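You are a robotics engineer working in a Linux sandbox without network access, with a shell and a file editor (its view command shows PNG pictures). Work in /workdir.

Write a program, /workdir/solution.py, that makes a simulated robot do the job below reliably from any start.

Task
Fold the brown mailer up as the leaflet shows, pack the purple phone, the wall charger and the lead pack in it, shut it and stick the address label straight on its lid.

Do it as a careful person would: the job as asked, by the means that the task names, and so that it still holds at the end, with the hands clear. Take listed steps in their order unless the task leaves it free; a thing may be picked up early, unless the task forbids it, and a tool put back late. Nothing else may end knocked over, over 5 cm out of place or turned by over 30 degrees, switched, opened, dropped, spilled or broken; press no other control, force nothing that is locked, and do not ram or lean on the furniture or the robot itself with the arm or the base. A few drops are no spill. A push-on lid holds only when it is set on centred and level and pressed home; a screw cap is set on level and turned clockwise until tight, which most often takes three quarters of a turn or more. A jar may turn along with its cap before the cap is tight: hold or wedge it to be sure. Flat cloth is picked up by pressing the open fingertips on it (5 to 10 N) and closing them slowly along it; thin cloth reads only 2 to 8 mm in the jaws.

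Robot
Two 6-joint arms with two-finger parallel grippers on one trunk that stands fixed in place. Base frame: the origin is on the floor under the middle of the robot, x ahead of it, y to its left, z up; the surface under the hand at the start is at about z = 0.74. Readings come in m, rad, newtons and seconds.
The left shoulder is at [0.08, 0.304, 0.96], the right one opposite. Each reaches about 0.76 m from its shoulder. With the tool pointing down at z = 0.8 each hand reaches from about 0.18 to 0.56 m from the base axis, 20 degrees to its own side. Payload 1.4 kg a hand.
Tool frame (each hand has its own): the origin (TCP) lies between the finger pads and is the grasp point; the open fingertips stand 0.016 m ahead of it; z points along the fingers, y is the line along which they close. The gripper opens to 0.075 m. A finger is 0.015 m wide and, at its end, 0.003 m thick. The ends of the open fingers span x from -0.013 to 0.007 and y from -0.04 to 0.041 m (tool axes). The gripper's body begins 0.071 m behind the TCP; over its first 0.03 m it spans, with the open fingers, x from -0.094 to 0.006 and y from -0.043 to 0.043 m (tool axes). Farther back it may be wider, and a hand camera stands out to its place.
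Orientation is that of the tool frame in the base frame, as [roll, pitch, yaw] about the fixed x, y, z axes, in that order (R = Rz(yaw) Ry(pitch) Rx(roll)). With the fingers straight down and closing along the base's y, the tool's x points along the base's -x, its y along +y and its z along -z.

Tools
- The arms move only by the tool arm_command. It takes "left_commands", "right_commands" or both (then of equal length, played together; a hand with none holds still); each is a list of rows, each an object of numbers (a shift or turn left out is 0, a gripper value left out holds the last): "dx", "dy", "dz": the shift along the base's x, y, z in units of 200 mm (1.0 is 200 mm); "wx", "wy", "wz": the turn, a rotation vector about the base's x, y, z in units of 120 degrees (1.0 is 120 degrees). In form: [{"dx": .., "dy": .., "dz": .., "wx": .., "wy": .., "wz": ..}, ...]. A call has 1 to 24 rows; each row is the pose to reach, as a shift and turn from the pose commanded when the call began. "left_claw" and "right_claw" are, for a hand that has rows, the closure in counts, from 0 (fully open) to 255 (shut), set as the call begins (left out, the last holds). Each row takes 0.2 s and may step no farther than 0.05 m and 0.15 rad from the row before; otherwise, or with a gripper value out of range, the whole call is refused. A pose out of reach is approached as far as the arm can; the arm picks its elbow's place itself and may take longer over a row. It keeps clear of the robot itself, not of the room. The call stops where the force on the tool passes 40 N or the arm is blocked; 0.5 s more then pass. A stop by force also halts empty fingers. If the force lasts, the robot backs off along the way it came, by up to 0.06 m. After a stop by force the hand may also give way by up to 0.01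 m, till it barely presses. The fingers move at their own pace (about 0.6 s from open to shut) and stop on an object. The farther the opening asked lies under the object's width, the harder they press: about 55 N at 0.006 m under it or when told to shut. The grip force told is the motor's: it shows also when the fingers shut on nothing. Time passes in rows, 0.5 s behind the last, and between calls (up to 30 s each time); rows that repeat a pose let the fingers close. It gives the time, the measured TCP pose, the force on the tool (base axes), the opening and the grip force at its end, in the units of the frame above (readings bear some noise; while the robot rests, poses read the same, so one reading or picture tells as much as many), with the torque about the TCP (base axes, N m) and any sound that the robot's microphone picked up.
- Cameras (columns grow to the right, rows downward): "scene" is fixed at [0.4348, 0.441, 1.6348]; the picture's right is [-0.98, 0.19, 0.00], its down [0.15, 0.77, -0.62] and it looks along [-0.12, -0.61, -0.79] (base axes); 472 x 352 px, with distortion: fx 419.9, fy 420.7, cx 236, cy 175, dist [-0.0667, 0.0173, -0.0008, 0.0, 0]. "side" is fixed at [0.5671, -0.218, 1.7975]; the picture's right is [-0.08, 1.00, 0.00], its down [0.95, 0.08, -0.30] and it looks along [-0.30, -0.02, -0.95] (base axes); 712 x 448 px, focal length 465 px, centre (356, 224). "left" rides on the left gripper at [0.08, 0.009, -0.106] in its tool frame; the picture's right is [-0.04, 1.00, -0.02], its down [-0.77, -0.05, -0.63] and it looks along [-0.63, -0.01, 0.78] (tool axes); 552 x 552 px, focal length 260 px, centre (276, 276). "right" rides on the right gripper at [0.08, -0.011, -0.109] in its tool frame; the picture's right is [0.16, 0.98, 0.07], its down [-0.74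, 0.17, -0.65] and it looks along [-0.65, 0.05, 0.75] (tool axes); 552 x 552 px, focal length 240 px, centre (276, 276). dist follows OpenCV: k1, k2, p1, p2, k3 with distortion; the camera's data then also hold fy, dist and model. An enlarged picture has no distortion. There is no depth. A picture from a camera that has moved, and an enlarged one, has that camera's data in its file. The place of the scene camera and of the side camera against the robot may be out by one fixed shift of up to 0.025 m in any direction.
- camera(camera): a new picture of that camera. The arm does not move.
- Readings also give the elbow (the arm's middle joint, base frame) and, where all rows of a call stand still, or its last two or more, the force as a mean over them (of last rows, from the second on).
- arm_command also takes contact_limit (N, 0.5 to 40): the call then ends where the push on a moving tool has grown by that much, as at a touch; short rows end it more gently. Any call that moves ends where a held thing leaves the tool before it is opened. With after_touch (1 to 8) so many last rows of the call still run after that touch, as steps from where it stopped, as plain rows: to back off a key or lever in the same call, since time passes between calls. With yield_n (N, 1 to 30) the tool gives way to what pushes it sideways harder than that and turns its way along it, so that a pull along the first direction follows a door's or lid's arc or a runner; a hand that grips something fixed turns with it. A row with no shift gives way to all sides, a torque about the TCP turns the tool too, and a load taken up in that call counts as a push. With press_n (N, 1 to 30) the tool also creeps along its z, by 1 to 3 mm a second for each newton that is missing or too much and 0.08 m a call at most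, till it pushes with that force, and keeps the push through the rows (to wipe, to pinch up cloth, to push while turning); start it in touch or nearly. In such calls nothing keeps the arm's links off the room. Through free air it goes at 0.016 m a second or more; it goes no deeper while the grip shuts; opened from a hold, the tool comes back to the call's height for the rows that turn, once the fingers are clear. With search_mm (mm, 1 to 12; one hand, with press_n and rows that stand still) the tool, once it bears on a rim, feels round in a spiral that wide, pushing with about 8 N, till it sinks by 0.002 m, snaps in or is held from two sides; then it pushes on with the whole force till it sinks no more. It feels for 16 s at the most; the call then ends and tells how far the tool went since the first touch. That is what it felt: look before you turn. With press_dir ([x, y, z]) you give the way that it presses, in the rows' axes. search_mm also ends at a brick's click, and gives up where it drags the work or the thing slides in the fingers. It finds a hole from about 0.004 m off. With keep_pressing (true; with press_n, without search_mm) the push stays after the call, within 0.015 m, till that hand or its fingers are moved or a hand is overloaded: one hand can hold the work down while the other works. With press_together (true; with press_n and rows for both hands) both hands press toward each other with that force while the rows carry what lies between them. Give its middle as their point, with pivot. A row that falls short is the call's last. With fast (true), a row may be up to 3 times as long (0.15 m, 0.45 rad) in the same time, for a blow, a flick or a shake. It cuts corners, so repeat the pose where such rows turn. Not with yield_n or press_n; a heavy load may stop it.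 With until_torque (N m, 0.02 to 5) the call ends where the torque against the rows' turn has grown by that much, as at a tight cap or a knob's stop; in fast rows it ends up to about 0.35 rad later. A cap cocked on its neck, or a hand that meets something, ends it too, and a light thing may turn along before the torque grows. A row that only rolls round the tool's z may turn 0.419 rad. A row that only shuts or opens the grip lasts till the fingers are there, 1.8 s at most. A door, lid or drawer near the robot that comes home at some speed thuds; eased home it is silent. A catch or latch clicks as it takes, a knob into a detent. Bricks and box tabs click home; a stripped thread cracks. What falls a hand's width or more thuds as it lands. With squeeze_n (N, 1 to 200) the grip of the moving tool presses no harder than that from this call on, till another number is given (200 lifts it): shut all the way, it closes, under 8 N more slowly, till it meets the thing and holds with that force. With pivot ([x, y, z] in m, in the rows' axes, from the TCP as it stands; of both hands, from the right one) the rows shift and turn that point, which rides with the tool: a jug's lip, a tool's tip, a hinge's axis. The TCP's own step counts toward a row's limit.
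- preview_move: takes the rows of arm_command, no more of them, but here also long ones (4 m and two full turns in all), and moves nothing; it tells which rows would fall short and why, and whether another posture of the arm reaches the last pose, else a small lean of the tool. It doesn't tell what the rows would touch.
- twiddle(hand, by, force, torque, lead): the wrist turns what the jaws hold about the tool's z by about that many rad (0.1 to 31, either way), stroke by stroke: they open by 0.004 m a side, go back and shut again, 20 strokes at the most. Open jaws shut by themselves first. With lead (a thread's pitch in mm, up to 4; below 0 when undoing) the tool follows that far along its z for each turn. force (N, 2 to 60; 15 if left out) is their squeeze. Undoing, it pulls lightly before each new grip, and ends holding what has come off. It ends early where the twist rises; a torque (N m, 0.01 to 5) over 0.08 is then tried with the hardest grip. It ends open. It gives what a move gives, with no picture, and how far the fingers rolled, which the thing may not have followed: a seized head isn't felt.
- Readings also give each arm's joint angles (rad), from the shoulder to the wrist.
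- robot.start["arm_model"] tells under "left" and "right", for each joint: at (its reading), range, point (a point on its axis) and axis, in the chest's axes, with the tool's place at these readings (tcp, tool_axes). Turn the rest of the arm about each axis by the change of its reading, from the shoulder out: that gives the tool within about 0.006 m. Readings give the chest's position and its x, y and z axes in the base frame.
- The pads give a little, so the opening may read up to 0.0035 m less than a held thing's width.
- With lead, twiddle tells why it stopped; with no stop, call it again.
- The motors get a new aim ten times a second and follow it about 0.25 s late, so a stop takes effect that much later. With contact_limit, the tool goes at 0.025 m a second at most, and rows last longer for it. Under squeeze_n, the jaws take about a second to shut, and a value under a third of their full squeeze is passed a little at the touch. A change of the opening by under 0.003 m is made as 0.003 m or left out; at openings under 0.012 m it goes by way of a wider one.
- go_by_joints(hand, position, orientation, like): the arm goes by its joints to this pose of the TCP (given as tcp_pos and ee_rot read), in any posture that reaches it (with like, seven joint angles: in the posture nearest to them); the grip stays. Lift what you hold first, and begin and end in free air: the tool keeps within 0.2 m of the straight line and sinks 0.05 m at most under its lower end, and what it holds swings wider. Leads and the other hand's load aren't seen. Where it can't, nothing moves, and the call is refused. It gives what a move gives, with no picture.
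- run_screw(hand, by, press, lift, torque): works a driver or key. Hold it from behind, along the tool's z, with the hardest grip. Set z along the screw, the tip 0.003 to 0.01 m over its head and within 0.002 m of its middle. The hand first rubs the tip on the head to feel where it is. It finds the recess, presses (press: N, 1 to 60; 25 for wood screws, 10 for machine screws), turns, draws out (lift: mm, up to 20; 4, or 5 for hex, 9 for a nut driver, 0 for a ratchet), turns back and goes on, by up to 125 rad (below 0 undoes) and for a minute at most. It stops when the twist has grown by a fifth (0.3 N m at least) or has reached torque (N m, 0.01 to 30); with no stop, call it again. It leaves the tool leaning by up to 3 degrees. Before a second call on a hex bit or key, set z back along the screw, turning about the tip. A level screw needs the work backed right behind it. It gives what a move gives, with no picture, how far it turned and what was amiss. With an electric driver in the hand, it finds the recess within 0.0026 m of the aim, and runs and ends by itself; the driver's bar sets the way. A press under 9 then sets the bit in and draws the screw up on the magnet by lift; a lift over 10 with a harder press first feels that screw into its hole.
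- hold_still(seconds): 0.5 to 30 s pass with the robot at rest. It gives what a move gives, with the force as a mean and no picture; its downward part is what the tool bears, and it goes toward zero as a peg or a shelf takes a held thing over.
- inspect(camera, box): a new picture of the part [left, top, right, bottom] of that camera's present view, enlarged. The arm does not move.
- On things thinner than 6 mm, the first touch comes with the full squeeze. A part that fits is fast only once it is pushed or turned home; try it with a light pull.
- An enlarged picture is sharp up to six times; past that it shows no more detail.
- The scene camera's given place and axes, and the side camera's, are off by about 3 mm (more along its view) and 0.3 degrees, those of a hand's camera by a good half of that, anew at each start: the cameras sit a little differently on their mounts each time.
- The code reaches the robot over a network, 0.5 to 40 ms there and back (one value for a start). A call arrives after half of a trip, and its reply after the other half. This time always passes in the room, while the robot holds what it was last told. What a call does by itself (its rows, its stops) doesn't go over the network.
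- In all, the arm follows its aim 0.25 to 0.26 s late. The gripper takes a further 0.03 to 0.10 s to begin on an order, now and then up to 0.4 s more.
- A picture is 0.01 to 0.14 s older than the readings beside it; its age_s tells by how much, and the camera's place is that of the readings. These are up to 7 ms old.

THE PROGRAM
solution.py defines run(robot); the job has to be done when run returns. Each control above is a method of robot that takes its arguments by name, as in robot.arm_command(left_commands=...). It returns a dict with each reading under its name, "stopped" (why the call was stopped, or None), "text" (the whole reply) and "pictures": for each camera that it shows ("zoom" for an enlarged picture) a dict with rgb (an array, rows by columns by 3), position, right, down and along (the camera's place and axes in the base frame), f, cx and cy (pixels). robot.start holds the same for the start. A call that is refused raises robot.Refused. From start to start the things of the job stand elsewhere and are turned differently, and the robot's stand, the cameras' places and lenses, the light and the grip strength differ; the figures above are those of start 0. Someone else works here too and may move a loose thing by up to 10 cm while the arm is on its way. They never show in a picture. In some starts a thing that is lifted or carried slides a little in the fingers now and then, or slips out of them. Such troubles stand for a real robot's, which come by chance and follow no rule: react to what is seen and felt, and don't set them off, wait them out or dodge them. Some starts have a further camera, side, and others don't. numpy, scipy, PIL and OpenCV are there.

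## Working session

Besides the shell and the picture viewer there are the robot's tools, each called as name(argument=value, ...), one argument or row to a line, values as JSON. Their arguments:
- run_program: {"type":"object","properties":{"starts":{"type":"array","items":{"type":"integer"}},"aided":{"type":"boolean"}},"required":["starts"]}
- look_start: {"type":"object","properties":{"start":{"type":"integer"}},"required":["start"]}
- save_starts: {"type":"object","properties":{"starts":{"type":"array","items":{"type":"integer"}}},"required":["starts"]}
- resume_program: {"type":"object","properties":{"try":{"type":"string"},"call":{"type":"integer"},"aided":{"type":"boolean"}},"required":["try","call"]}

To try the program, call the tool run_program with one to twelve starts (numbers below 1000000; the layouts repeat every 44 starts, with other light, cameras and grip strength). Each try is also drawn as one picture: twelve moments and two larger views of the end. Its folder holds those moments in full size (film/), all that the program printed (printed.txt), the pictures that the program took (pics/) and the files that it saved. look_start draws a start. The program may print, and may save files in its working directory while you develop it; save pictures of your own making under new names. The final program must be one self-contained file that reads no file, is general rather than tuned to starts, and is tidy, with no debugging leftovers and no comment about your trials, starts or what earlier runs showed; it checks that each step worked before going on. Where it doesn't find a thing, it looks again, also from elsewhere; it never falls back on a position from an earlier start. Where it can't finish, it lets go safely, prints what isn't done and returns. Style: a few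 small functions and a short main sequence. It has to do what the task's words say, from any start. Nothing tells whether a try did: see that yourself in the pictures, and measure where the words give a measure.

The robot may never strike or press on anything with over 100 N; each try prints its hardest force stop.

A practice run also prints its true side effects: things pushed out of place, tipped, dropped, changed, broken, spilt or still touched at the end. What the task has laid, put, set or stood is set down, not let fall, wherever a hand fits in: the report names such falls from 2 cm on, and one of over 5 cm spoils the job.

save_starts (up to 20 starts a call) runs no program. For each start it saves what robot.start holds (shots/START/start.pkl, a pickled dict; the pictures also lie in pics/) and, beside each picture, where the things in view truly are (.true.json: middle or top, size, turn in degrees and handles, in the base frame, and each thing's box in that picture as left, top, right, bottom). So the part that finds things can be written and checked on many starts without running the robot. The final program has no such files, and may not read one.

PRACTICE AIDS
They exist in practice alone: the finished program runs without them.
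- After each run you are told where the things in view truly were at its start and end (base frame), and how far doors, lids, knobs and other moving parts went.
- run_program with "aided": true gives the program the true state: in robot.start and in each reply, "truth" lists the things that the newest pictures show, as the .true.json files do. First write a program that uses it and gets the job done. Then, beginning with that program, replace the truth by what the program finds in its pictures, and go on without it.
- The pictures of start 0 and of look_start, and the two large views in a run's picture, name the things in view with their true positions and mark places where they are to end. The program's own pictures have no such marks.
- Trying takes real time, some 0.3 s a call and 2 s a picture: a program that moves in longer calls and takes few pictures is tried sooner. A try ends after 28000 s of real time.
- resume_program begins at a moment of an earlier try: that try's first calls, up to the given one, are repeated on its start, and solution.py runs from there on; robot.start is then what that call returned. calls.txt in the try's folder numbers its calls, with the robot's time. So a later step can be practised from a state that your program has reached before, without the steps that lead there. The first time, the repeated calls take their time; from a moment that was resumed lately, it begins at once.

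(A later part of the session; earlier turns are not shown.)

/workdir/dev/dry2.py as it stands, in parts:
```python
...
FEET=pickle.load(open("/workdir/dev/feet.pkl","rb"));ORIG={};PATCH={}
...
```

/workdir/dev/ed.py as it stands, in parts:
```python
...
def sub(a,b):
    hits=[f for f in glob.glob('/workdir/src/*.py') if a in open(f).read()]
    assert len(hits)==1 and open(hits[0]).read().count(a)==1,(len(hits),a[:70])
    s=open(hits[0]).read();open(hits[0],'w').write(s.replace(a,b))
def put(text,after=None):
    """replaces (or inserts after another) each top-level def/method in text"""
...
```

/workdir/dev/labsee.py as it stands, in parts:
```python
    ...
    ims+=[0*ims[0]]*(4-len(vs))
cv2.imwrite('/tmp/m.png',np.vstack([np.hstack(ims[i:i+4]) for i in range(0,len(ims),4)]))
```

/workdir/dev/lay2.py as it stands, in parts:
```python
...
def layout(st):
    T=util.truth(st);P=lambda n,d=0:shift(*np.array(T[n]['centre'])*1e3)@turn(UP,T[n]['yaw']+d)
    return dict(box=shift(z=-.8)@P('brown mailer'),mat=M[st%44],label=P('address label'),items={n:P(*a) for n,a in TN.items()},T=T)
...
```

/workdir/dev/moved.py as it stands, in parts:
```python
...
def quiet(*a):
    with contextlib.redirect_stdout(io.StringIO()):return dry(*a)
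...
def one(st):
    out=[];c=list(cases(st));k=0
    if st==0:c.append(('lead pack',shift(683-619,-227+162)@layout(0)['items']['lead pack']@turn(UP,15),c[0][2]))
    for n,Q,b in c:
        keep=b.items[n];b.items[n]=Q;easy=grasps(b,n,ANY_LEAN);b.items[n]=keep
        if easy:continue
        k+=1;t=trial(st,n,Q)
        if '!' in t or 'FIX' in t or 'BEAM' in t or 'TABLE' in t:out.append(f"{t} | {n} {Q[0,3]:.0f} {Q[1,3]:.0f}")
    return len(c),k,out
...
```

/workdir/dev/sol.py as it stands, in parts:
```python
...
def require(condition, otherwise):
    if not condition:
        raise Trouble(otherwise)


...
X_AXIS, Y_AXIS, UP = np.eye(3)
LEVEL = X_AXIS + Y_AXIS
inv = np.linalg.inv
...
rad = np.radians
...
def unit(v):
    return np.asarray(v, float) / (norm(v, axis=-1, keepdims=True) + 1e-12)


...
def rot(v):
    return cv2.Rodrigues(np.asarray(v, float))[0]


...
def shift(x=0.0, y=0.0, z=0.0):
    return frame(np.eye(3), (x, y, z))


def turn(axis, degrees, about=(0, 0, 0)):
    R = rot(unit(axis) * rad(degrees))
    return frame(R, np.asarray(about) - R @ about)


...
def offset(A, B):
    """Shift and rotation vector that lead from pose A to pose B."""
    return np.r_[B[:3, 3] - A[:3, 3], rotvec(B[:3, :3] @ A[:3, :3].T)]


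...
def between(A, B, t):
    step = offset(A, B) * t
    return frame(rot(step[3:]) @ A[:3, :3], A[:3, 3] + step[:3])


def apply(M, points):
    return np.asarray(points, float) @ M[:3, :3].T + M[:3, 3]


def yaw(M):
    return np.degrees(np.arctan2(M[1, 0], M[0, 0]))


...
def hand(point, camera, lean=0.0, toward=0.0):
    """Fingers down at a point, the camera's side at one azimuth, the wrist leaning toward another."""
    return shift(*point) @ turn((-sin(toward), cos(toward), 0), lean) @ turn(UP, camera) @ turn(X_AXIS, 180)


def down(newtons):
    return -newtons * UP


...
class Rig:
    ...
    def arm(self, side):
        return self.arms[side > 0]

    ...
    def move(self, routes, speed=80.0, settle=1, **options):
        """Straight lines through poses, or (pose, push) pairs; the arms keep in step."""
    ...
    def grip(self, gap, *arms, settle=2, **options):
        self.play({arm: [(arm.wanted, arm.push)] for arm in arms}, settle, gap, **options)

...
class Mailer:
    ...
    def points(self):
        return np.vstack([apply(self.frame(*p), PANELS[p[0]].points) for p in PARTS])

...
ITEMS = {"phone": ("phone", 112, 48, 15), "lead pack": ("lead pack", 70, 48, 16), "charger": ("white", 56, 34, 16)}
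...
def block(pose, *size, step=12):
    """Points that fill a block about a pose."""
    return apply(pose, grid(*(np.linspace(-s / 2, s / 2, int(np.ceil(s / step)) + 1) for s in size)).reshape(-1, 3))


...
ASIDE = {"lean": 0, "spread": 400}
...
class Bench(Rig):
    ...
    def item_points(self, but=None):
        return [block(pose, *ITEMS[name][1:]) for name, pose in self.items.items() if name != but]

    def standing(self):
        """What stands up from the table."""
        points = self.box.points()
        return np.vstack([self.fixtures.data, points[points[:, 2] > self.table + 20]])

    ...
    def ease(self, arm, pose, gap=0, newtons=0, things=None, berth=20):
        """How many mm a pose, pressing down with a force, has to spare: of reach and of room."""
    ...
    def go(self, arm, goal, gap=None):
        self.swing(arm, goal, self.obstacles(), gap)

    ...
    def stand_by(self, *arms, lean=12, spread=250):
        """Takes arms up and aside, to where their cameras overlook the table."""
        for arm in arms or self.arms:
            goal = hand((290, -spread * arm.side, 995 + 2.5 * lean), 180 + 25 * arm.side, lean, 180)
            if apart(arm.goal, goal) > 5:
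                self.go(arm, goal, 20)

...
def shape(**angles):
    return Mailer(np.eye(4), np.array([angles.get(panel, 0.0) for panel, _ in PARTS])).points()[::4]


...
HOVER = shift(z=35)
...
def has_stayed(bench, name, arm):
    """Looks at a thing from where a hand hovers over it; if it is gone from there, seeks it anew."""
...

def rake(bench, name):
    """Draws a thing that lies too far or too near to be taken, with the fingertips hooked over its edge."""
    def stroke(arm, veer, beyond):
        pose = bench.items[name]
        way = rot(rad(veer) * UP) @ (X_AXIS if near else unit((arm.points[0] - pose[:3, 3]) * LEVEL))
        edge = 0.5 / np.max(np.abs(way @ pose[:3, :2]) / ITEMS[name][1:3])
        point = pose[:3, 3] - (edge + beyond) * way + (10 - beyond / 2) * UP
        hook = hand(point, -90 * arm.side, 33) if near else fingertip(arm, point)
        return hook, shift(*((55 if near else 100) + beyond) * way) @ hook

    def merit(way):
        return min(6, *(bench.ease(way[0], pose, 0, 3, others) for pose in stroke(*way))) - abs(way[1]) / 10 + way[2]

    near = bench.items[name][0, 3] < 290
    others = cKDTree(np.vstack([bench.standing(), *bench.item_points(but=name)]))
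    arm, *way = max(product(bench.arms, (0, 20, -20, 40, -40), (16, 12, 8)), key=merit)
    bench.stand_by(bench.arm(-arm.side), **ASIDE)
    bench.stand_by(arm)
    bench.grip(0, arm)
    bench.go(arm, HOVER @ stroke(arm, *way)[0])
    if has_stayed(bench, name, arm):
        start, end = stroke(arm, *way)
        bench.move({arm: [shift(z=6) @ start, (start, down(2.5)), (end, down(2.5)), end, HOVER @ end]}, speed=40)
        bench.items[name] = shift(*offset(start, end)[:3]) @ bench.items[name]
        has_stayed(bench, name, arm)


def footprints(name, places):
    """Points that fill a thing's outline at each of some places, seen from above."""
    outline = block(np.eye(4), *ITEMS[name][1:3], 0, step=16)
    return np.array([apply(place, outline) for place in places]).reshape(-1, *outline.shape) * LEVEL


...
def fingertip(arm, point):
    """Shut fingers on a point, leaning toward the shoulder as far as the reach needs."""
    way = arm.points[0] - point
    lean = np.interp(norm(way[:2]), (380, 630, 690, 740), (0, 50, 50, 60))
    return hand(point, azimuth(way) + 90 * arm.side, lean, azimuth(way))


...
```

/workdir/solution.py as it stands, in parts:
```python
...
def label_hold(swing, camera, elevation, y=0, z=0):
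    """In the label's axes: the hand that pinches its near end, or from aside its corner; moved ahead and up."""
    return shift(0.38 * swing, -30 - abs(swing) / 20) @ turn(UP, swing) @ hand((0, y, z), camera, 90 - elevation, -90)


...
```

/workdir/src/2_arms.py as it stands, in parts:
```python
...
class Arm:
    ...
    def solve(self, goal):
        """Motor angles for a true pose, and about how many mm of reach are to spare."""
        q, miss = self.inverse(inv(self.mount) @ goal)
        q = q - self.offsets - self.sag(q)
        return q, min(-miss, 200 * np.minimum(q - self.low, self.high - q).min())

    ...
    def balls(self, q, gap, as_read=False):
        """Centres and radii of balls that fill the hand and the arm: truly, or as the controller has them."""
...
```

```bash
cd /workdir && ./py - <<'E'
from ed import *
put('''def rake(bench, name):
    """Draws a thing that lies too far or too near to be taken, with the fingertips hooked over its edge."""
    def stroke(arm, beyond, veer, swivel, roll):
        pose = bench.items[name]
        way = rot(rad(veer) * UP) @ (X_AXIS if near else unit((arm.points[0] - pose[:3, 3]) * LEVEL))
        edge = 0.5 / np.max(np.abs(way @ pose[:3, :2]) / ITEMS[name][1:3])
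        point = pose[:3, 3] - (edge + beyond) * way + (10 - beyond / 2) * UP
        lean = np.interp(point[0], (120, 170), (48, 33))
        hook = hand(point, -90 * arm.side, lean) if near else fingertip(arm, point)
        hook = turn(UP, swivel, point) @ hook @ turn(UP, roll)
        return hook, shift(*((55 if near else 100) + beyond) * way) @ hook

    def merit(way):
        start, end = stroke(*way)
        room = min(bench.ease(way[0], between(start, end, t), 0, 3, others) for t in (0, 0.5, 1))
        return min(6, room, 3 * room) + way[1] - np.abs(way[2:]) @ (0.1, 0.1, 0.02)

    near = bench.items[name][0, 3] < 290
    others = cKDTree(np.vstack([bench.standing(), *bench.item_points(but=name)]))
    angles = 0, 20, -20, 40, -40
    arm, *way = max(product(bench.arms, (16, 12, 8), angles, angles, (0, 180)), key=merit)
    require(merit((arm, *way)) > -20, f"the {name} is out of reach")
    bench.stand_by(bench.arm(-arm.side), **ASIDE)
    bench.stand_by(arm)
    bench.grip(0, arm)
    bench.go(arm, HOVER @ stroke(arm, *way)[0])
    if has_stayed(bench, name, arm):
        start, end = stroke(arm, *way)
        bench.move({arm: [shift(z=6) @ start, (start, down(2.5)), (end, down(2.5)), end, HOVER @ end]}, speed=40)
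        bench.items[name] = shift(*offset(start, end)[:3]) @ bench.items[name]
        has_stayed(bench, name, arm)
''')
E
./build; sed -i 's/^    require(merit((arm, \*way)) > -20.*/    print(arm.name[0],way,round(merit((arm,*way))),end=" ")\n&/' dev/sol.py; sed -i "s/if '!' in t or/if '0, 0, 0\]' not in t or '!' in t or/" dev/moved.py; time ./py dev/moved.py
```

```text
358 cases 48 hard 22 bad
r [16, 20, -20, 0] 17 r [16, 0, -20, 0] 20 0 rr | lead pack 680 -185
r [16, -40, -20, 0] 6 0 r FIXr rake29 -17; FIXr rake26 -15 | lead pack 683 -227
2 | phone 660 -59
6 | lead pack 665 156
10 | lead pack 600 396
l [16, 0, -20, 0] 20 10 r | lead pack 638 341
l [16, 40, 0, 0] 15 10 r BEAMl rake29 1; BEAMl rake26 2 | charger 170 291
20 | charger 612 239
l [16, 0, 0, 180] 18 20 r | charger 749 206
23 | charger 650 168
23 | charger 620 121
23 | charger 607 66
l [16, -20, -20, 0] 18 23 r | charger 709 26
l [16, 0, 0, 0] 21 25 r BEAMl rake26 6; BEAMl rake29 6 | charger 191 221
l [16, 0, 20, 180] 16 30 r | charger 167 460
l [12, 40, 0, 0] 6 30 r BEAMl rake26 -4; BEAMl rake29 -3 | charger 166 390
l [16, 40, 0, 0] 17 34 r BEAMl rake26 5; BEAMl rake29 5 | phone 180 311
l [16, 0, 0, 0] 22 39 r BEAMl rake26 2; BEAMl rake29 6 | lead pack 200 311
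l [8, 40, -20, 0] -97 40   !the lead pack is out of reach @rake22 | lead pack 800 145
40 | charger 645 124
40 | charger 616 170
40 | charger 631 74
real	1m4.472s
user	1m50.461s
sys	0m0.478s
```

```bash
cd /workdir && cat > /tmp/t.py <<'E'
from moved import *
b=quiet(0,'quick');name='lead pack';b.items[name]=shift(683-619,-227+162)@layout(0)['items']['lead pack']@turn(UP,15)
arm=b.right;bench=b;near=False
def stroke(arm, beyond, veer, swivel, roll,dl=0):
        pose = bench.items[name]
        way = rot(rad(veer) * UP) @ (X_AXIS if near else unit((arm.points[0] - pose[:3, 3]) * LEVEL))
        edge = 0.5 / np.max(np.abs(way @ pose[:3, :2]) / ITEMS[name][1:3])
        point = pose[:3, 3] - (edge + beyond) * way + (10 - beyond / 2) * UP
        hook =  fingertip(arm, point)@turn(X_AXIS,dl)
        hook = turn(UP, swivel, point) @ hook @ turn(UP, roll)
        return hook, shift(*((55 if near else 100) + beyond) * way) @ hook
print(FEET[0][:3,3],yaw(FEET[0]),apply(inv(FEET[0]),b.items[name][:3,3]))
for veer in(-40,0,20,40,60):
  for sw in (0,-20,-40):
    o=f'{veer} {sw}: '
    for roll in(0,90,180,-90):
        s,e=stroke(arm,12,veer,sw,roll)
        for P in (HOVER@s,s,between(s,e,.5),e):
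            q,sp=arm.solve(P);c,r=arm.balls(q,0);d=b.fixtures.query(c)[0]-r;o+=f'{min(sp,9):.0f}/{d.min():.0f}@{d.argmin()} '
        o+='| '
    print(o)
E
./py /tmp/t.py
```

```text
[ 440.6 -402.8  740.2] -41.4999999999579 [ 65.  292.3   7.8]
-40 0: 9/10@35 9/17@35 9/-9@37 9/20@37 | 9/-9@38 9/-13@38 9/-0@29 9/30@26 | 9/-38@38 9/-29@38 9/-22@32 9/-8@19 | -216/-23@32 -216/-24@32 -206/-9@28 -194/35@31 | 
-40 -20: 9/-9@37 9/-0@37 9/11@37 9/59@1 | 9/25@33 9/22@33 9/15@29 9/42@20 | 9/-19@32 9/-21@33 9/-8@21 9/17@9 | -154/-6@22 -154/-2@22 -141/14@31 -125/50@2 | 
-40 -40: -19/14@37 -20/5@37 9/48@37 9/61@0 | -2/35@29 -1/40@29 9/33@23 9/52@20 | -21/-7@20 -21/-2@20 -36/-5@9 -56/45@5 | -80/34@28 -80/21@22 -62/41@31 -40/59@0 | 
0 0: 9/19@36 9/28@35 9/-1@36 9/-6@37 | 9/10@37 9/1@37 9/1@32 9/-5@20 | 9/-33@38 9/-35@38 9/-24@32 9/-8@25 | -216/-4@32 -216/-7@32 -216/-7@8 -216/2@2 | 
0 -20: 9/-16@37 9/-9@37 9/3@37 9/17@1 | 9/40@29 9/44@33 9/-0@29 9/4@20 | 9/-1@32 9/-3@33 9/-10@24 9/-6@9 | -154/14@22 -154/4@22 -152/0@31 -149/10@2 | 
0 -40: -25/26@37 -26/18@37 9/40@37 9/21@0 | -8/49@29 -7/50@29 9/19@23 9/13@19 | -20/6@20 -20/5@20 -23/-5@9 -26/2@2 | -80/54@28 -80/41@22 -75/26@31 -70/15@2 | 
20 0: 9/19@37 9/27@36 9/-0@31 9/-10@37 | 9/17@37 9/8@37 9/-4@32 9/-7@29 | 9/-27@38 9/-35@38 9/-21@32 9/-19@32 | -216/6@22 -216/2@22 -211/-9@9 -205/-7@28 | 
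20 -20: 9/-16@37 9/-14@37 9/-7@37 9/-2@3 | 9/48@29 9/50@29 9/-5@29 9/-6@23 | 9/9@20 9/8@33 9/-9@32 9/-8@25 | -154/26@22 -154/11@22 -158/-4@31 -163/-3@3 | 
20 -40: -27/33@37 -28/25@37 9/31@37 9/8@3 | -10/58@29 -9/58@29 9/17@26 9/-5@20 | -20/16@21 -20/14@20 -16/-8@22 -10/-2@15 | -80/65@28 -80/52@22 -83/20@31 -87/1@3 | 
40 0: 9/9@37 9/19@37 9/1@31 9/-9@30 | 9/29@37 9/20@37 9/-0@38 9/-21@32 | 9/-13@38 9/-19@38 9/-28@33 9/-29@38 | -216/10@22 -216/2@22 -207/-7@32 -195/-10@37 | 
40 -20: 9/-5@37 9/-10@37 9/-16@37 9/-13@37 | 9/60@29 9/61@29 9/6@29 9/-7@29 | 9/9@20 9/15@20 9/-16@32 9/-15@32 | -154/42@22 -154/25@22 -163/-4@28 -173/-6@28 | 
40 -40: -29/44@37 -30/35@37 9/23@37 9/7@29 | -13/71@26 -11/70@29 9/24@29 9/-4@26 | -20/31@21 -20/29@20 -10/-6@21 3/-11@28 | -80/80@31 -80/68@22 -90/24@31 -101/-4@6 | 
60 0: 9/-5@37 9/4@37 9/-3@31 9/-10@27 | 9/41@37 9/32@37 9/-5@38 9/-25@38 | 9/-3@38 9/-12@38 9/-31@38 9/-30@38 | -216/3@22 -216/1@22 -203/-10@19 -188/-25@32 | 
60 -20: 9/6@37 9/-3@37 9/-19@37 9/-7@31 | 9/55@29 9/54@29 9/4@29 9/-25@32 | 9/1@20 9/2@20 9/-19@32 9/-23@32 | -153/46@22 -153/29@22 -167/-10@28 -181/-19@37 | 
60 -40: -14/53@37 -15/44@37 9/19@37 9/0@30 | 3/77@26 4/75@29 9/19@29 9/-15@32 | -21/28@22 -21/26@22 -5/-6@21 9/-12@32 | -79/78@31 -79/70@25 -95/19@31 -111/-7@8 | 
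```

```bash
cd /workdir && ./py - <<'E'
from ed import *
sub('''        lean = np.interp(point[0], (120, 170), (48, 33))
        hook = hand(point, -90 * arm.side, lean) if near else fingertip(arm, point)
        hook = turn(UP, swivel, point) @ hook @ turn(UP, roll)
''','''        lean = np.interp(point[0], (120, 170), (48, 33))
        hook = hand(point, -90 * arm.side, lean) if near else fingertip(arm, point)
        hook = turn(UP, swivel, point) @ hook @ turn(UP, (-roll if near else roll) * arm.side)
''')
sub('''        room = min(bench.ease(way[0], between(start, end, t), 0, 3, others) for t in (0, 0.5, 1))
''','''        poses = HOVER @ start, *(between(start, end, t / 5) for t in range(6))
        room = min(bench.ease(way[0], pose, 0, 3, others) for pose in poses)
''')
sub('angles, angles, (0, 180))','angles, angles, (0, 40, 140, 180))')
E
./build; sed -i 's/^    require(merit((arm, \*way)) > -20.*/    print(arm.name[0],way,round(merit((arm,*way))),end=" ")\n&/' dev/sol.py; sed -i "s/if '0, 0, 0\]' not in t or/if '[' in t and '0, 0, 0]' not in t or/" dev/moved.py; time ./py dev/moved.py; ./show label_hold take_label lay_label stick_label spot_label find_label; sed -n '/the label$/,$p' src/92_lid.py | head -20
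```

```text
358 cases 48 hard 12 bad
r [16, 0, 0, 40] 20 0 r | lead pack 685 -132
r [16, 0, -20, 40] 19 0 r | lead pack 680 -185
r [12, 20, -20, 40] -10 r [16, 0, -40, 0] -12 0 rr FIXr rake30 -5; FIXr rake27 0 | lead pack 683 -227
l [16, 0, 0, 40] 20 9 r | charger 660 191
l [16, 0, -20, 0] 20 10 r | lead pack 638 341
l [16, 40, 0, 0] -13 10 r BEAMl rake30 1; BEAMl rake27 2 | charger 170 291
l [16, 0, 0, 180] 18 20 r | charger 749 206
l [16, -20, -20, 0] 18 23 r | charger 709 26
l [16, -20, 0, 180] 16 30 r | charger 167 460
l [8, 40, 0, 0] -39 30   !the charger is out of reach @rake23 | charger 166 390
l [16, 40, 0, 0] -3 34 r BEAMl rake27 5; BEAMl rake30 5 | phone 180 311
l [8, 40, -20, 0] -97 40   !the lead pack is out of reach @rake23 | lead pack 800 145
def label_hold(swing, camera, elevation, y=0, z=0):
    """In the label's axes: the hand that pinches its near end, or from aside its corner; moved ahead and up."""
    return shift(0.38 * swing, -30 - abs(swing) / 20) @ turn(UP, swing) @ hand((0, y, z), camera, 90 - elevation, -90)

def take_label(bench):
    """Pinches the label's overhanging end and lifts it off the feeder; returns how the hand is turned against it."""
    def route(way):
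        deeper = bench.label @ shift(y=2)
        return ([bench.label @ label_hold(*way, *stop) for stop in ((-45, 15), (-25, 2))]
                + [deeper @ label_hold(*way, *stop) for stop in ((0, 3), (3, 10), (0, 50), (-15, 90))])

    arm, card = bench.right, cKDTree(bench.box.points())
    ways = [(*way, elevation) for elevation in (35, 45)
            for way in ((0, 0), (20, 0), (-20, 0), (20, 180), (40, 0), (40, 180), (-40, 0), (52, 0), (52, 180))]
    for _ in range(3):
        way = max(ways, key=lambda way: min(8, *(bench.ease(arm, pose, 28, things=card) for pose in route(way))))
        bench.go(arm, route(way)[0], 28)
        score, label = spot_label(bench, bench.label, 200)
        if score > 0.3 and apart(bench.label, label, 40 * (score > 0.7)) < 12:
            break
        map_room(bench)
    else:
        raise Trouble("the label is not on the feeder")
    bench.label = label if score > 0.7 else bench.label
    stops = route(way)
    bench.move({arm: stops[1:3]}, speed=40, settle=2)
    bench.move({arm: [stops[3]]}, speed=20, gap=17)
    for gap in (13, 6, 0):
        bench.grip(gap, arm, settle=1)
    arm.load, arm.source = np.insert(block(inv(label_hold(*way[:2], 0)), 50, 75, 0, step=25), 3, 8, 1), stops[2]
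    bench.move({arm: stops[4:]}, speed=40)
    return way[:2]

def lay_label(bench, way):
    """The right hand lowers the label onto the lid, far end first, and lets go once the left one has dabbed it down."""
    left, right = bench.arms
    stops = [label_hold(*way, *stop) for stop in ((32, 15, 74), (32, 15, 39), (30, 6, 24), (30, 1, 10))]
    bench.approach({right: LABEL_PLACE @ stops[0]}, None)
    right.load = NO_LOAD
    twist = turn(UP, way[0] / 18)  # a label held by its corner turns as it is flattened
    place = LABEL_PLACE @ inv(label_slip(bench, way) @ twist)
    bench.labelled, right.source = True, None
    bench.work({right: [place @ stop for stop in stops]}, speed=40)
    bench.go(left, bench.box.pose @ dab(-1, 10, 25, 100), 1)
    bench.work({left: [dab(-1, 30, 25, 72), (dab(-1, 30, 25, 63), down(5))]}, speed=40, settle=4)
    bench.grip(12, right)
    clear = shift(0, -31, 4) @ place @ stops[-1]
    bench.work({right: [clear]}, speed=30)
    bench.work({right: [shift(90, 0, 46) @ clear], left: [dab(-1, 30, 25, 80)]})

def stick_label(bench):
    if not bench.labelled:
        bench.stand_by(bench.left, **ASIDE)
        lay_label(bench, take_label(bench))
    bench.stand_by(bench.right)
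    bench.approach({bench.left: dab(-1, 30, 10, 90)}, 1)
    for x, y in ((30, -5), (15, -30), (45, -30), (45, 30), (15, 30)):
        bench.work({bench.left: [dab(-1, x, y, 80), (dab(-1, x, y, 63), down(4))]}, speed=50, settle=2)
        bench.work({bench.left: [dab(-1, x, y, 80)]}, settle=0)
    bench.stand_by(**ASIDE)
    bench.measure()
    place = bench.box.pose @ LABEL_PLACE
    score, label = spot_label(bench, place, 220)
    require(score > 0.4 and apart(place, label, 100) < 25, "the label is not straight on the lid")

def spot_label(bench, about, size):
    """The score and pose of the label in new pictures, given about where it should be."""
    return find_label(bench.cameras.views(block(about, size, size, 0)), about, size)

def find_label(views, about, size):
    """The score and exact pose of the label near a pose, by the view that shows it best."""
    (label, margin), cells = label_shape(), cells_about(about, size, size, 1.2)
    band = surroundings(label, 1, 7)
    return max((match(cells, from_above([view], "white", cells), margin, band, range(-30, 31)) for view in views),
               key=lambda found: found[0])

# ---------------------------------------------------------------- the label

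def spot_label(bench, about, size):
    """The score and pose of the label in new pictures, given about where it should be."""
    return find_label(bench.cameras.views(block(about, size, size, 0)), about, size)


def take_label(bench):
    """Pinches the label's overhanging end and lifts it off the feeder; returns how the hand is turned against it."""
    def route(way):
        deeper = bench.label @ shift(y=2)
        return ([bench.label @ label_hold(*way, *stop) for stop in ((-45, 15), (-25, 2))]
                + [deeper @ label_hold(*way, *stop) for stop in ((0, 3), (3, 10), (0, 50), (-15, 90))])

    arm, card = bench.right, cKDTree(bench.box.points())
    ways = [(*way, elevation) for elevation in (35, 45)
            for way in ((0, 0), (20, 0), (-20, 0), (20, 180), (40, 0), (40, 180), (-40, 0), (52, 0), (52, 180))]
    for _ in range(3):
        way = max(ways, key=lambda way: min(8, *(bench.ease(arm, pose, 28, things=card) for pose in route(way))))
        bench.go(arm, route(way)[0], 28)
real	1m42.678s
user	3m1.491s
sys	0m0.600s
```

```bash
cd /workdir && ./py - <<'E'
from ed import *
sub('''        room = min(bench.ease(way[0], pose, 0, 3, others) for pose in poses)
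''','''        swept = np.vstack([outline + offset(start, pose)[:3] for pose in poses[3:]])
        room = min(others.query(swept)[0].min() - 12, *(bench.ease(way[0], pose, 0, 3, others) for pose in poses))
''')
sub('''    near = bench.items[name][0, 3] < 290
''','''    near, outline = bench.items[name][0, 3] < 290, block(bench.items[name], *ITEMS[name][1:3], 0)
''')
sub('''    angles = 0, 20, -20, 40, -40
    arm, *way = max(product(bench.arms, (16, 12, 8), angles, angles, (0, 40, 140, 180)), key=merit)
    require(merit((arm, *way)) > -20,''','''    ways = product(bench.arms, (16, 12, 8), (0, 20, -20, 40, -40), (0, 15, -15, 30, -30), (0, 45, 135, 180))
    arm, *way = max(ways, key=merit)
    require(merit((arm, *way)) > -40,''')
E
./build; sed -i 's/^    require(merit((arm, \*way)) > -40.*/    print(arm.name[0],way,round(merit((arm,*way))),end=" ")\n&/' dev/sol.py;  time ./py dev/moved.py; ./show label_slip
```

```text
358 cases 48 hard 14 bad
r [16, 0, 0, 45] 21 0 r | lead pack 685 -132
r [16, -40, -30, 135] 10 0 r | lead pack 680 -185
r [12, -40, -30, 45] 7 r [16, 0, 0, 45] 21 0 rr | lead pack 683 -227
r [16, 0, 15, 0] 20 2 r | phone 659 3
l [16, 0, 0, 135] 19 10 r | lead pack 638 341
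l [16, 40, 0, 0] -13 10 r BEAMl rake31 1; BEAMl rake28 2 | charger 170 291
l [16, 0, -30, 0] 19 20 r | charger 749 206
l [16, -20, -15, 0] 18 23 r | charger 744 122
l [16, -20, -15, 0] 18 23 r | charger 709 26
l [16, -40, 0, 0] 14 25 r BEAMl rake28 11; BEAMl rake31 13 | charger 191 221
l [16, -20, 0, 180] 16 30 r | charger 167 460
l [8, 40, 0, 0] -39 30 r BEAMl rake31 -4; BEAMl rake28 -4 | charger 166 390
l [16, 40, 0, 0] -3 34 r BEAMl rake28 5; BEAMl rake31 5 | phone 180 311
l [8, 40, -15, 0] -94 40   !the lead pack is out of reach @rake24 | lead pack 800 145
def label_slip(bench, way):
    """How the label has shifted in the fingers, in its own axes; it droops a little there."""
    (left, right), seat = bench.arms, bench.cameras.seats["left"]
    expected = right.pose @ inv(label_hold(*way, 0)) @ turn(X_AXIS, -5, (0, -20, 0))
    score, seen = spot_label(bench, expected, 170)
    if score < 0.6:
        lookouts = sighting_poses(bench, left, seat, expected[:3, 3], bench.obstacles())
        for pose in sorted(lookouts, key=lambda pose: -(inv(expected) @ pose @ seat)[2, 3])[:3]:
            if score < 0.6:
                bench.go(left, pose, 4)
                score, seen = max((score, seen), spot_label(bench, expected, 170), key=lambda found: found[0])
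        bench.stand_by(left, **ASIDE)
    if score > 0.5:
        return inv(expected) @ seen
    if spot_label(bench, bench.label, 200)[0] > 0.6:
        right.source = None
        raise Trouble("the label stayed on the feeder")
    return np.eye(4)

real	1m40.511s
user	2m56.823s
sys	0m0.508s
```

```bash
cd /workdir && ./build && ./py - <<'E'
import cv2,numpy as np,json,glob
fs=sorted(glob.glob('runs/130_start673/pics/*zoom.png'))
print([f[-12:-9] for f in fs[-40:]])
ims=[]
for f in fs[-26:-2]:
    im=cv2.imread(f);h,w=im.shape[:2];s=230/max(h,w);im=cv2.resize(im,None,fx=s,fy=s,interpolation=cv2.INTER_AREA)
    c=np.zeros((230,230,3),np.uint8);c[:im.shape[0],:im.shape[1]]=im;cv2.putText(c,f[-12:-9],(3,18),0,.6,(0,255,255),2);ims.append(c)
cv2.imwrite('/tmp/m.png',np.vstack([np.hstack(ims[i:i+6]) for i in (0,6,12,18)]))
E
```

```text
['707', '708', '709', '710', '719', '720', '721', '722', '724', '725', '726', '727', '730', '731', '732', '733', '737', '738', '739', '740', '750', '751', '752', '753', '754', '755', '756', '757', '766', '767', '768', '769', '782', '783', '784', '785', '786', '787', '788', '789']
```

View /tmp/m.png

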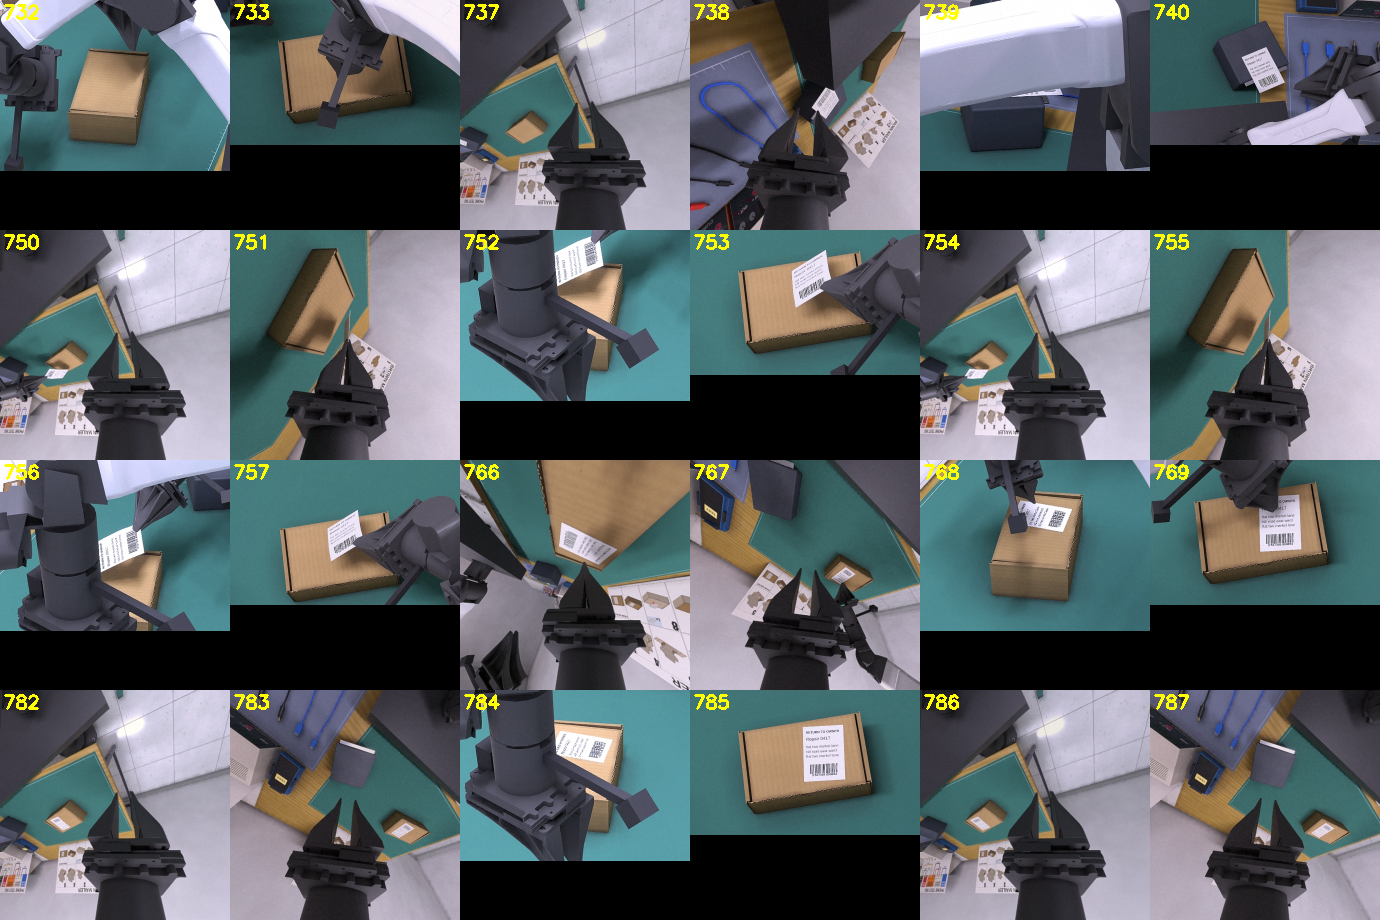

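```bash
cd /workdir && grep -v '^cal' runs/128_start497/log.txt | tail -52 | cut -c1-170 | head -40; grep -n "peek" dev/harness.py | cut -c1-300; ./py - <<'E'
from ed import *
sub("right.pose @ inv(label_hold(*way, 0)) @ turn(X_AXIS, -5, (0, -20, 0))","right.pose @ inv(label_hold(*way, -4))")
E
./do JOBS "" "lay_label take_label"; cat solution.py
```

```text
resumed 127_start497 press_lid 686 0.18
#687 achieve/stick_labe2 go [404 -0 -86] F=89 B=91 L=91 T=88 rfe=90 lfe=90 rbe=90 lbe=90 rw=91 lw=92 ro=90 lo=90 rt=88 lt=88 ri=91 li=92 |l g20/0 f0 0 -1 p-406 -86 255
#694 LABEL0 0.89 e1 -3 -1
#696 stick_lab/take_label21 |r g28/0 f0 1 0 p423 -218 76
#698 stick_lab/take_label22 |r g17/0 f0 0 1 p420 -215 83
#700 stick_lab/take_label24 |r g13/0 f0 0 0 p418 -215 84
#702 stick_lab/take_label24 |r g6/0 f0 0 0 p420 -214 85
#704 stick_lab/take_label24 |r g0/53 f-1 0 -2 p417 -210 90
#706 stick_lab/take_label26 |r g0/52 f-1 0 -1 p434 -224 164
#712 stick_lab/lay_label4 LOOK1 [404 -0 -86] : e-1 1 0 rw-29 q0.83 ~lw72
#716 LABEL2 0.73 e0 1 0
#717 stick_lab/lay_label8 |r g0/52 f1 -1 1 p39 -28 75
#719 stick_lab/lay_label10 |l g0/41 f1 1 -4 p25 22 63
#720 stick_lab/lay_label11 |r g12/0 f-1 1 -1 p40 -27 75
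#721 stick_lab/lay_label13 |r g12/0 f1 0 0 p41 -58 76
#722 stick_lab/lay_label14 |r g12/0 f-2 1 -1 p131 -58 123|l g0/41 f0 0 0 p28 24 78
#728 achieve/stick_labe5 LOOK3 [404 -0 -86] : e-1 -1 0 rw-15 q0.81 ~lw75
#729 achieve/stick_labe7 |l g0/41 f1 0 -3 p25 -6 63
#730 achieve/stick_labe8 |l g0/41 f0 0 0 p29 -2 77
#731 achieve/stick_labe7 |l g0/40 f1 1 -3 p10 -33 62
#732 achieve/stick_labe8 |l g0/41 f0 0 1 p14 -30 79
#733 achieve/stick_labe7 |l g0/41 f1 1 -2 p39 -36 61
#734 achieve/stick_labe8 |l g0/41 f0 0 1 p45 -30 77
#735 achieve/stick_labe7 |l g0/41 f1 0 -4 p43 26 63
#736 achieve/stick_labe8 |l g0/41 f0 0 0 p44 28 75
#737 achieve/stick_labe7 |l g0/41 f2 0 -5 p10 29 63
#738 achieve/stick_labe8 |l g0/40 f0 -1 0 p12 30 77
#740 moved black banana plug 281 -658 746
#744 achieve/stick_labe10 LOOK4 [404 -0 -86] : e-1 1 1  q0.78 ~rw74 lw76
#748 LABEL5 0.80 e0 0 -0
== #740 stick_label t1047 [404 -0 -86] 
END t1047 phone 5 -14 9 90 | pack 2 -13 24 179 | charg 2 -11 40 -0 | label 30 -0 62 4 | 89 91 91 89 90 90 90 90 91 92 90 90 88 88 91 92
== #740 JOBS 4 t1047 [404 -0 -86] 
10:class G:sights=[];peek=();cheat=True;calls=0;pics=0;truth={};stamp={};shown=np.zeros(len(PARTS));W=np.zeros(3);t=0;key=None;bench=None;verbose=True;looks=[];states={}
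50:def peek(b):
52:    if G.peek and b.box and any(p in where() for p in G.peek):b.cameras.look(b.cameras.fixed[-1],b.box.points())
62:        peek(self);old=G.__dict__.get('line');s=tstate();free=any(x.name=='swing' for x in traceback.extract_stack());G.line=s.split(']')[0]+'] '
import sys;sys.path.insert(0,'/workdir/dev')
import harness
def run(robot):
    harness.G.cheat=False
    harness.G.peek="lay_label take_label".split()
    harness.steps(robot,"""JOBS""")
```

run_program(
  starts=[660,673],
  aided=true,
)

```text
start 660: the program ran to its end; ended at 1187 s after 818 calls; force stops 1, the hardest at 40 N; side effects: none; picture: runs/131_start660/film.png
truly, at the start (base frame, m): brown mailer middle [0.249, -0.142, 0.751], turned -99.0 degrees; purple phone middle [0.326, 0.041, 0.759], turned -117.0 degrees; brown mailer inside top [0.253, -0.143, 0.752], turned -99.0 degrees; wall charger middle [0.565, -0.019, 0.758], turned 119.0 degrees; lead pack middle [0.619, -0.162, 0.758], turned 68.0 degrees; address label middle [0.164, -0.503, 0.825], turned -114.0 degrees; brown mailer right back ear middle [0.314, -0.268, 0.751], turned to 0.0 degrees (shut 90.0, open 0.0); brown mailer right outer wall middle [0.229, -0.263, 0.751], turned to -0.0 degrees (shut 90.0, open 0.0); brown mailer right wall top middle [0.223, -0.295, 0.751], turned to -0.0 degrees (shut 90.0, open 0.0); brown mailer right inner wall middle [0.218, -0.328, 0.751], turned to -0.0 degrees (shut 90.0, open 0.0); brown mailer right lid wing middle [0.403, -0.275, 0.751], turned to 0.0 degrees (shut 90.0, open 0.0); brown mailer right front ear middle [0.146, -0.24, 0.751], turned to -0.0 degrees (shut 90.0, open 0.0); brown mailer back wall middle [0.335,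 -0.156, 0.751], turned to 0.0 degrees (shut 90.0, open 0.0); brown mailer lid middle [0.419, -0.17, 0.751], turned to -0.0 degrees (shut 90.0, open 0.0); brown mailer front wall middle [0.163, -0.128, 0.751], turned to -0.0 degrees (shut 90.0, open 0.0); label feeder middle [0.201, -0.519, 0.787], turned -114.0 degrees
truly, at the end (base frame, m): brown mailer middle [0.375, 0.002, 0.751], turned -89.0 degrees; purple phone middle [0.358, -0.003, 0.759], turned -1.0 degrees; brown mailer inside top [0.379, 0.002, 0.752], turned -89.0 degrees; wall charger middle [0.36, 0.006, 0.775], turned 88.0 degrees; lead pack middle [0.361, -0.001, 0.791], turned 89.0 degrees; address label middle [0.373, -0.028, 0.812], turned -89.0 degrees; label feeder middle [0.201, -0.519, 0.787], turned -114.0 degrees; leaflet middle [0.511, -0.468, 0.883], turned -132.0 degrees; brown mailer right wall top middle [0.376, -0.087, 0.813], turned to 87.1 degrees (shut 90.0, open 0.0); brown mailer left wall top middle [0.374, 0.091, 0.813], turned to 87.0 degrees (shut 90.0, open 0.0); brown mailer right front ear middle [0.344, -0.087, 0.781], turned to 89.5 degrees (shut 90.0, open 0.0); brown mailer left front ear middle [0.342, 0.09, 0.781], turned to 89.5 degrees (shut 90.0, open 0.0); brown mailer right outer wall middle [0.376, -0.089, 0.782], turned to 89.6 degrees (shut 90.0, open 0.0); brown mailer left outer wall middle [0.373, 0.093, 0.782], turned to 89.6 degrees (shut 90.0, open 0.0); brown mailer right inner wall middle [0.376, -0.084, 0.783], turned to 92.8 degrees (shut 90.0, open 0.0); brown mailer right lid wing middle [0.375, -0.08, 0.787], turned to 92.2 degrees (shut 90.0, open 0.0)
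truly, parts that move: brown mailer right back ear turns from 90 (shut) to 0 (open) degrees: 0 at the start, -5.7 to 151.1 on the way, 89.5 at the end; brown mailer right outer wall turns from 90 (shut) to 0 (open) degrees: -0 at the start, -0 to 90.4 on the way, 89.6 at the end; brown mailer right wall top turns from 90 (shut) to 0 (open) degrees: -0 at the start, -0 to 94.7 on the way, 87.1 at the end; brown mailer right inner wall turns from 90 (shut) to 0 (open) degrees: -0 at the start, -0.1 to 99.2 on the way, 92.8 at the end; brown mailer right lid wing turns from 90 (shut) to 0 (open) degrees: 0 at the start, -0.2 to 165.3 on the way, 92.2 at the end; brown mailer right front ear turns from 90 (shut) to 0 (open) degrees: -0 at the start, -14 to 153.3 on the way, 89.5 at the end; brown mailer back wall turns from 90 (shut) to 0 (open) degrees: 0 at the start, -2.3 to 148.2 on the way, 91.2 at the end; brown mailer lid turns from 90 (shut) to 0 (open) degrees: -0 at the start, -31.1 to 91.3 on the way, 91 at the end

start 673: the program ran to its end; ended at 1112 s after 774 calls; force stops 0; side effects: none; picture: runs/131_start673/film.png
truly, at the start (base frame, m): brown mailer middle [0.354, 0.026, 0.745], turned -102.0 degrees; purple phone middle [0.264, 0.221, 0.752], turned -90.0 degrees; brown mailer inside top [0.358, 0.025, 0.746], turned -102.0 degrees; wall charger middle [0.579, 0.225, 0.752], turned -28.0 degrees; lead pack middle [0.51, 0.142, 0.754], turned 92.0 degrees; address label middle [0.239, -0.412, 0.82], turned -72.0 degrees; brown mailer right wall top middle [0.322, -0.126, 0.745], turned to -0.0 degrees (shut 90.0, open 0.0); brown mailer right outer wall middle [0.329, -0.094, 0.745], turned to -0.0 degrees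 (shut 90.0, open 0.0); brown mailer right inner wall middle [0.315, -0.158, 0.745], turned to -0.0 degrees (shut 90.0, open 0.0); brown mailer right front ear middle [0.247, -0.068, 0.745], turned to -0.0 degrees (shut 90.0, open 0.0); brown mailer right back ear middle [0.414, -0.102, 0.745], turned to 0.0 degrees (shut 90.0, open 0.0); brown mailer left front ear middle [0.293, 0.154, 0.745], turned to -0.0 degrees (shut 90.0, open 0.0); brown mailer front wall middle [0.269, 0.043, 0.745], turned to 0.0 degrees (shut 90.0, open 0.0); brown mailer left outer wall middle [0.379, 0.145, 0.745], turned to 0.0 degrees (shut 90.0, open 0.0); brown mailer left wall top middle [0.385, 0.178, 0.745], turned to 0.0 degrees (shut 90.0, open 0.0); brown mailer back wall middle [0.439, 0.008, 0.745], turned to -0.0 degrees (shut 90.0, open 0.0)
truly, at the end (base frame, m): brown mailer middle [0.381, 0.007, 0.745], turned -85.0 degrees; purple phone middle [0.37, 0.0, 0.754], turned 5.0 degrees; brown mailer inside top [0.385, 0.007, 0.746], turned -85.0 degrees; wall charger middle [0.372, -0.007, 0.769], turned -85.0 degrees; lead pack middle [0.373, 0.003, 0.785], turned 95.0 degrees; address label middle [0.383, -0.022, 0.807], turned -83.0 degrees; label feeder middle [0.277, -0.4, 0.782], turned -73.0 degrees; blue phone plug middle [0.296, -0.543, 0.749], turned -99.0 degrees; blue lead middle [0.185, -0.553, 0.747]; blue usb plug middle [0.287, -0.599, 0.749], turned -99.0 degrees; black banana plug middle [0.279, -0.656, 0.75], turned -99.0 degrees; brown mailer left wall top middle [0.374, 0.096, 0.808], turned to 88.7 degrees (shut 90.0, open 0.0); brown mailer right wall top middle [0.388, -0.081, 0.808], turned to 87.3 degrees (shut 90.0, open 0.0); brown mailer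 left front ear middle [0.342, 0.093, 0.775], turned to 89.5 degrees (shut 90.0, open 0.0); brown mailer left outer wall middle [0.374, 0.098, 0.777], turned to 89.6 degrees (shut 90.0, open 0.0); brown mailer right front ear middle [0.357, -0.084, 0.775], turned to 89.5 degrees (shut 90.0, open 0.0)
truly, parts that move: brown mailer right wall top turns from 90 (shut) to 0 (open) degrees: -0 at the start, -0 to 104.1 on the way, 87.3 at the end; brown mailer right outer wall turns from 90 (shut) to 0 (open) degrees: -0 at the start, -0 to 90.4 on the way, 89.6 at the end; brown mailer right inner wall turns from 90 (shut) to 0 (open) degrees: -0 at the start, -0 to 106.5 on the way, 92.6 at the end; brown mailer right front ear turns from 90 (shut) to 0 (open) degrees: -0 at the start, -21.3 to 153 on the way, 89.5 at the end; brown mailer right back ear turns from 90 (shut) to 0 (open) degrees: 0 at the start, -5.5 to 152.2 on the way, 89.5 at the end; brown mailer left front ear turns from 90 (shut) to 0 (open) degrees: -0 at the start, -21.3 to 151 on the way, 89.5 at the end; brown mailer front wall turns from 90 (shut) to 0 (open) degrees: 0 at the start, 0 to 150.5 on the way, 89.2 at the end; brown mailer left outer wall turns from 90 (shut) to 0 (open) degrees: 0 at the start, -0.7 to 90.4 on the way, 89.6 at the end
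```

```bash
cd /workdir; ./sum | cut -c1-170 | sed -E 's/^(## [0-9_a-z]+):.*/\1/'; grep -E "label|LABEL" runs/131_start673/log.txt | cut -c1-190 | head -40; grep -E "rake" runs/131_start660/log.txt | cut -c1-170 | head -20
```

```text
## 131_start660
NEAR 102 relocate/carry8 5
NEAR 103 relocate/carry11 5
END t1186 phone 5 -17 8 88 | pack 3 -14 40 178 | charg -4 -15 24 177 | label 30 -3 61 -0 | 89 91 91 89 90 90 90 90 92 93 90 90 87 87 93 93
## 131_start673
END t1110 phone 6 -12 9 90 | pack 3 -8 40 180 | charg 13 -10 24 0 | label 29 -1 62 2 | 89 91 91 89 90 90 90 90 93 92 90 90 87 89 93 91
#62 LABEL4 0.83 e3 5 -2
#713 LABEL86 0.92 e3 3 -1
#715 stick_lab/take_label21 |r g28/0 f1 0 1 p423 -208 75
#717 stick_lab/take_label22 |r g17/0 f0 0 1 p425 -208 81
#719 stick_lab/take_label24 |r g13/1 f0 1 0 p422 -209 84
#721 stick_lab/take_label24 |r g6/0 f0 0 0 p421 -207 85
#723 stick_lab/take_label24 |r g1/53 f0 0 -1 p421 -206 87
#725 stick_lab/take_label26 |r g0/51 f-1 0 -1 p434 -217 164
#732 stick_lab/lay_label4 LOOK87 [383 1 -85] : e-1 2 -1 rw-31 q0.82 ~
#736 LABEL88 0.72 e1 -0 -1
#738 stick_lab/lay_label9 |r g0/52 f1 -1 1 p37 -30 77
#742 stick_lab/lay_label11 |l g0/41 f1 0 -4 p24 25 64
#744 stick_lab/lay_label12 |r g12/0 f-1 0 -1 p40 -28 76
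#746 stick_lab/lay_label14 |r g12/0 f2 -2 1 p37 -61 77
#748 stick_lab/lay_label15 |r g12/0 f-1 0 -1 p128 -62 125|l g0/41 f0 0 1 p28 25 78
#774 LABEL91 0.95 e1 2 0
== #766 stick_label t1110 [383 1 -85] 
END t1110 phone 6 -12 9 90 | pack 3 -8 40 180 | charg 13 -10 24 0 | label 29 -1 62 2 | 89 91 91 89 90 90 90 90 93 92 90 90 87 89 93 91
```

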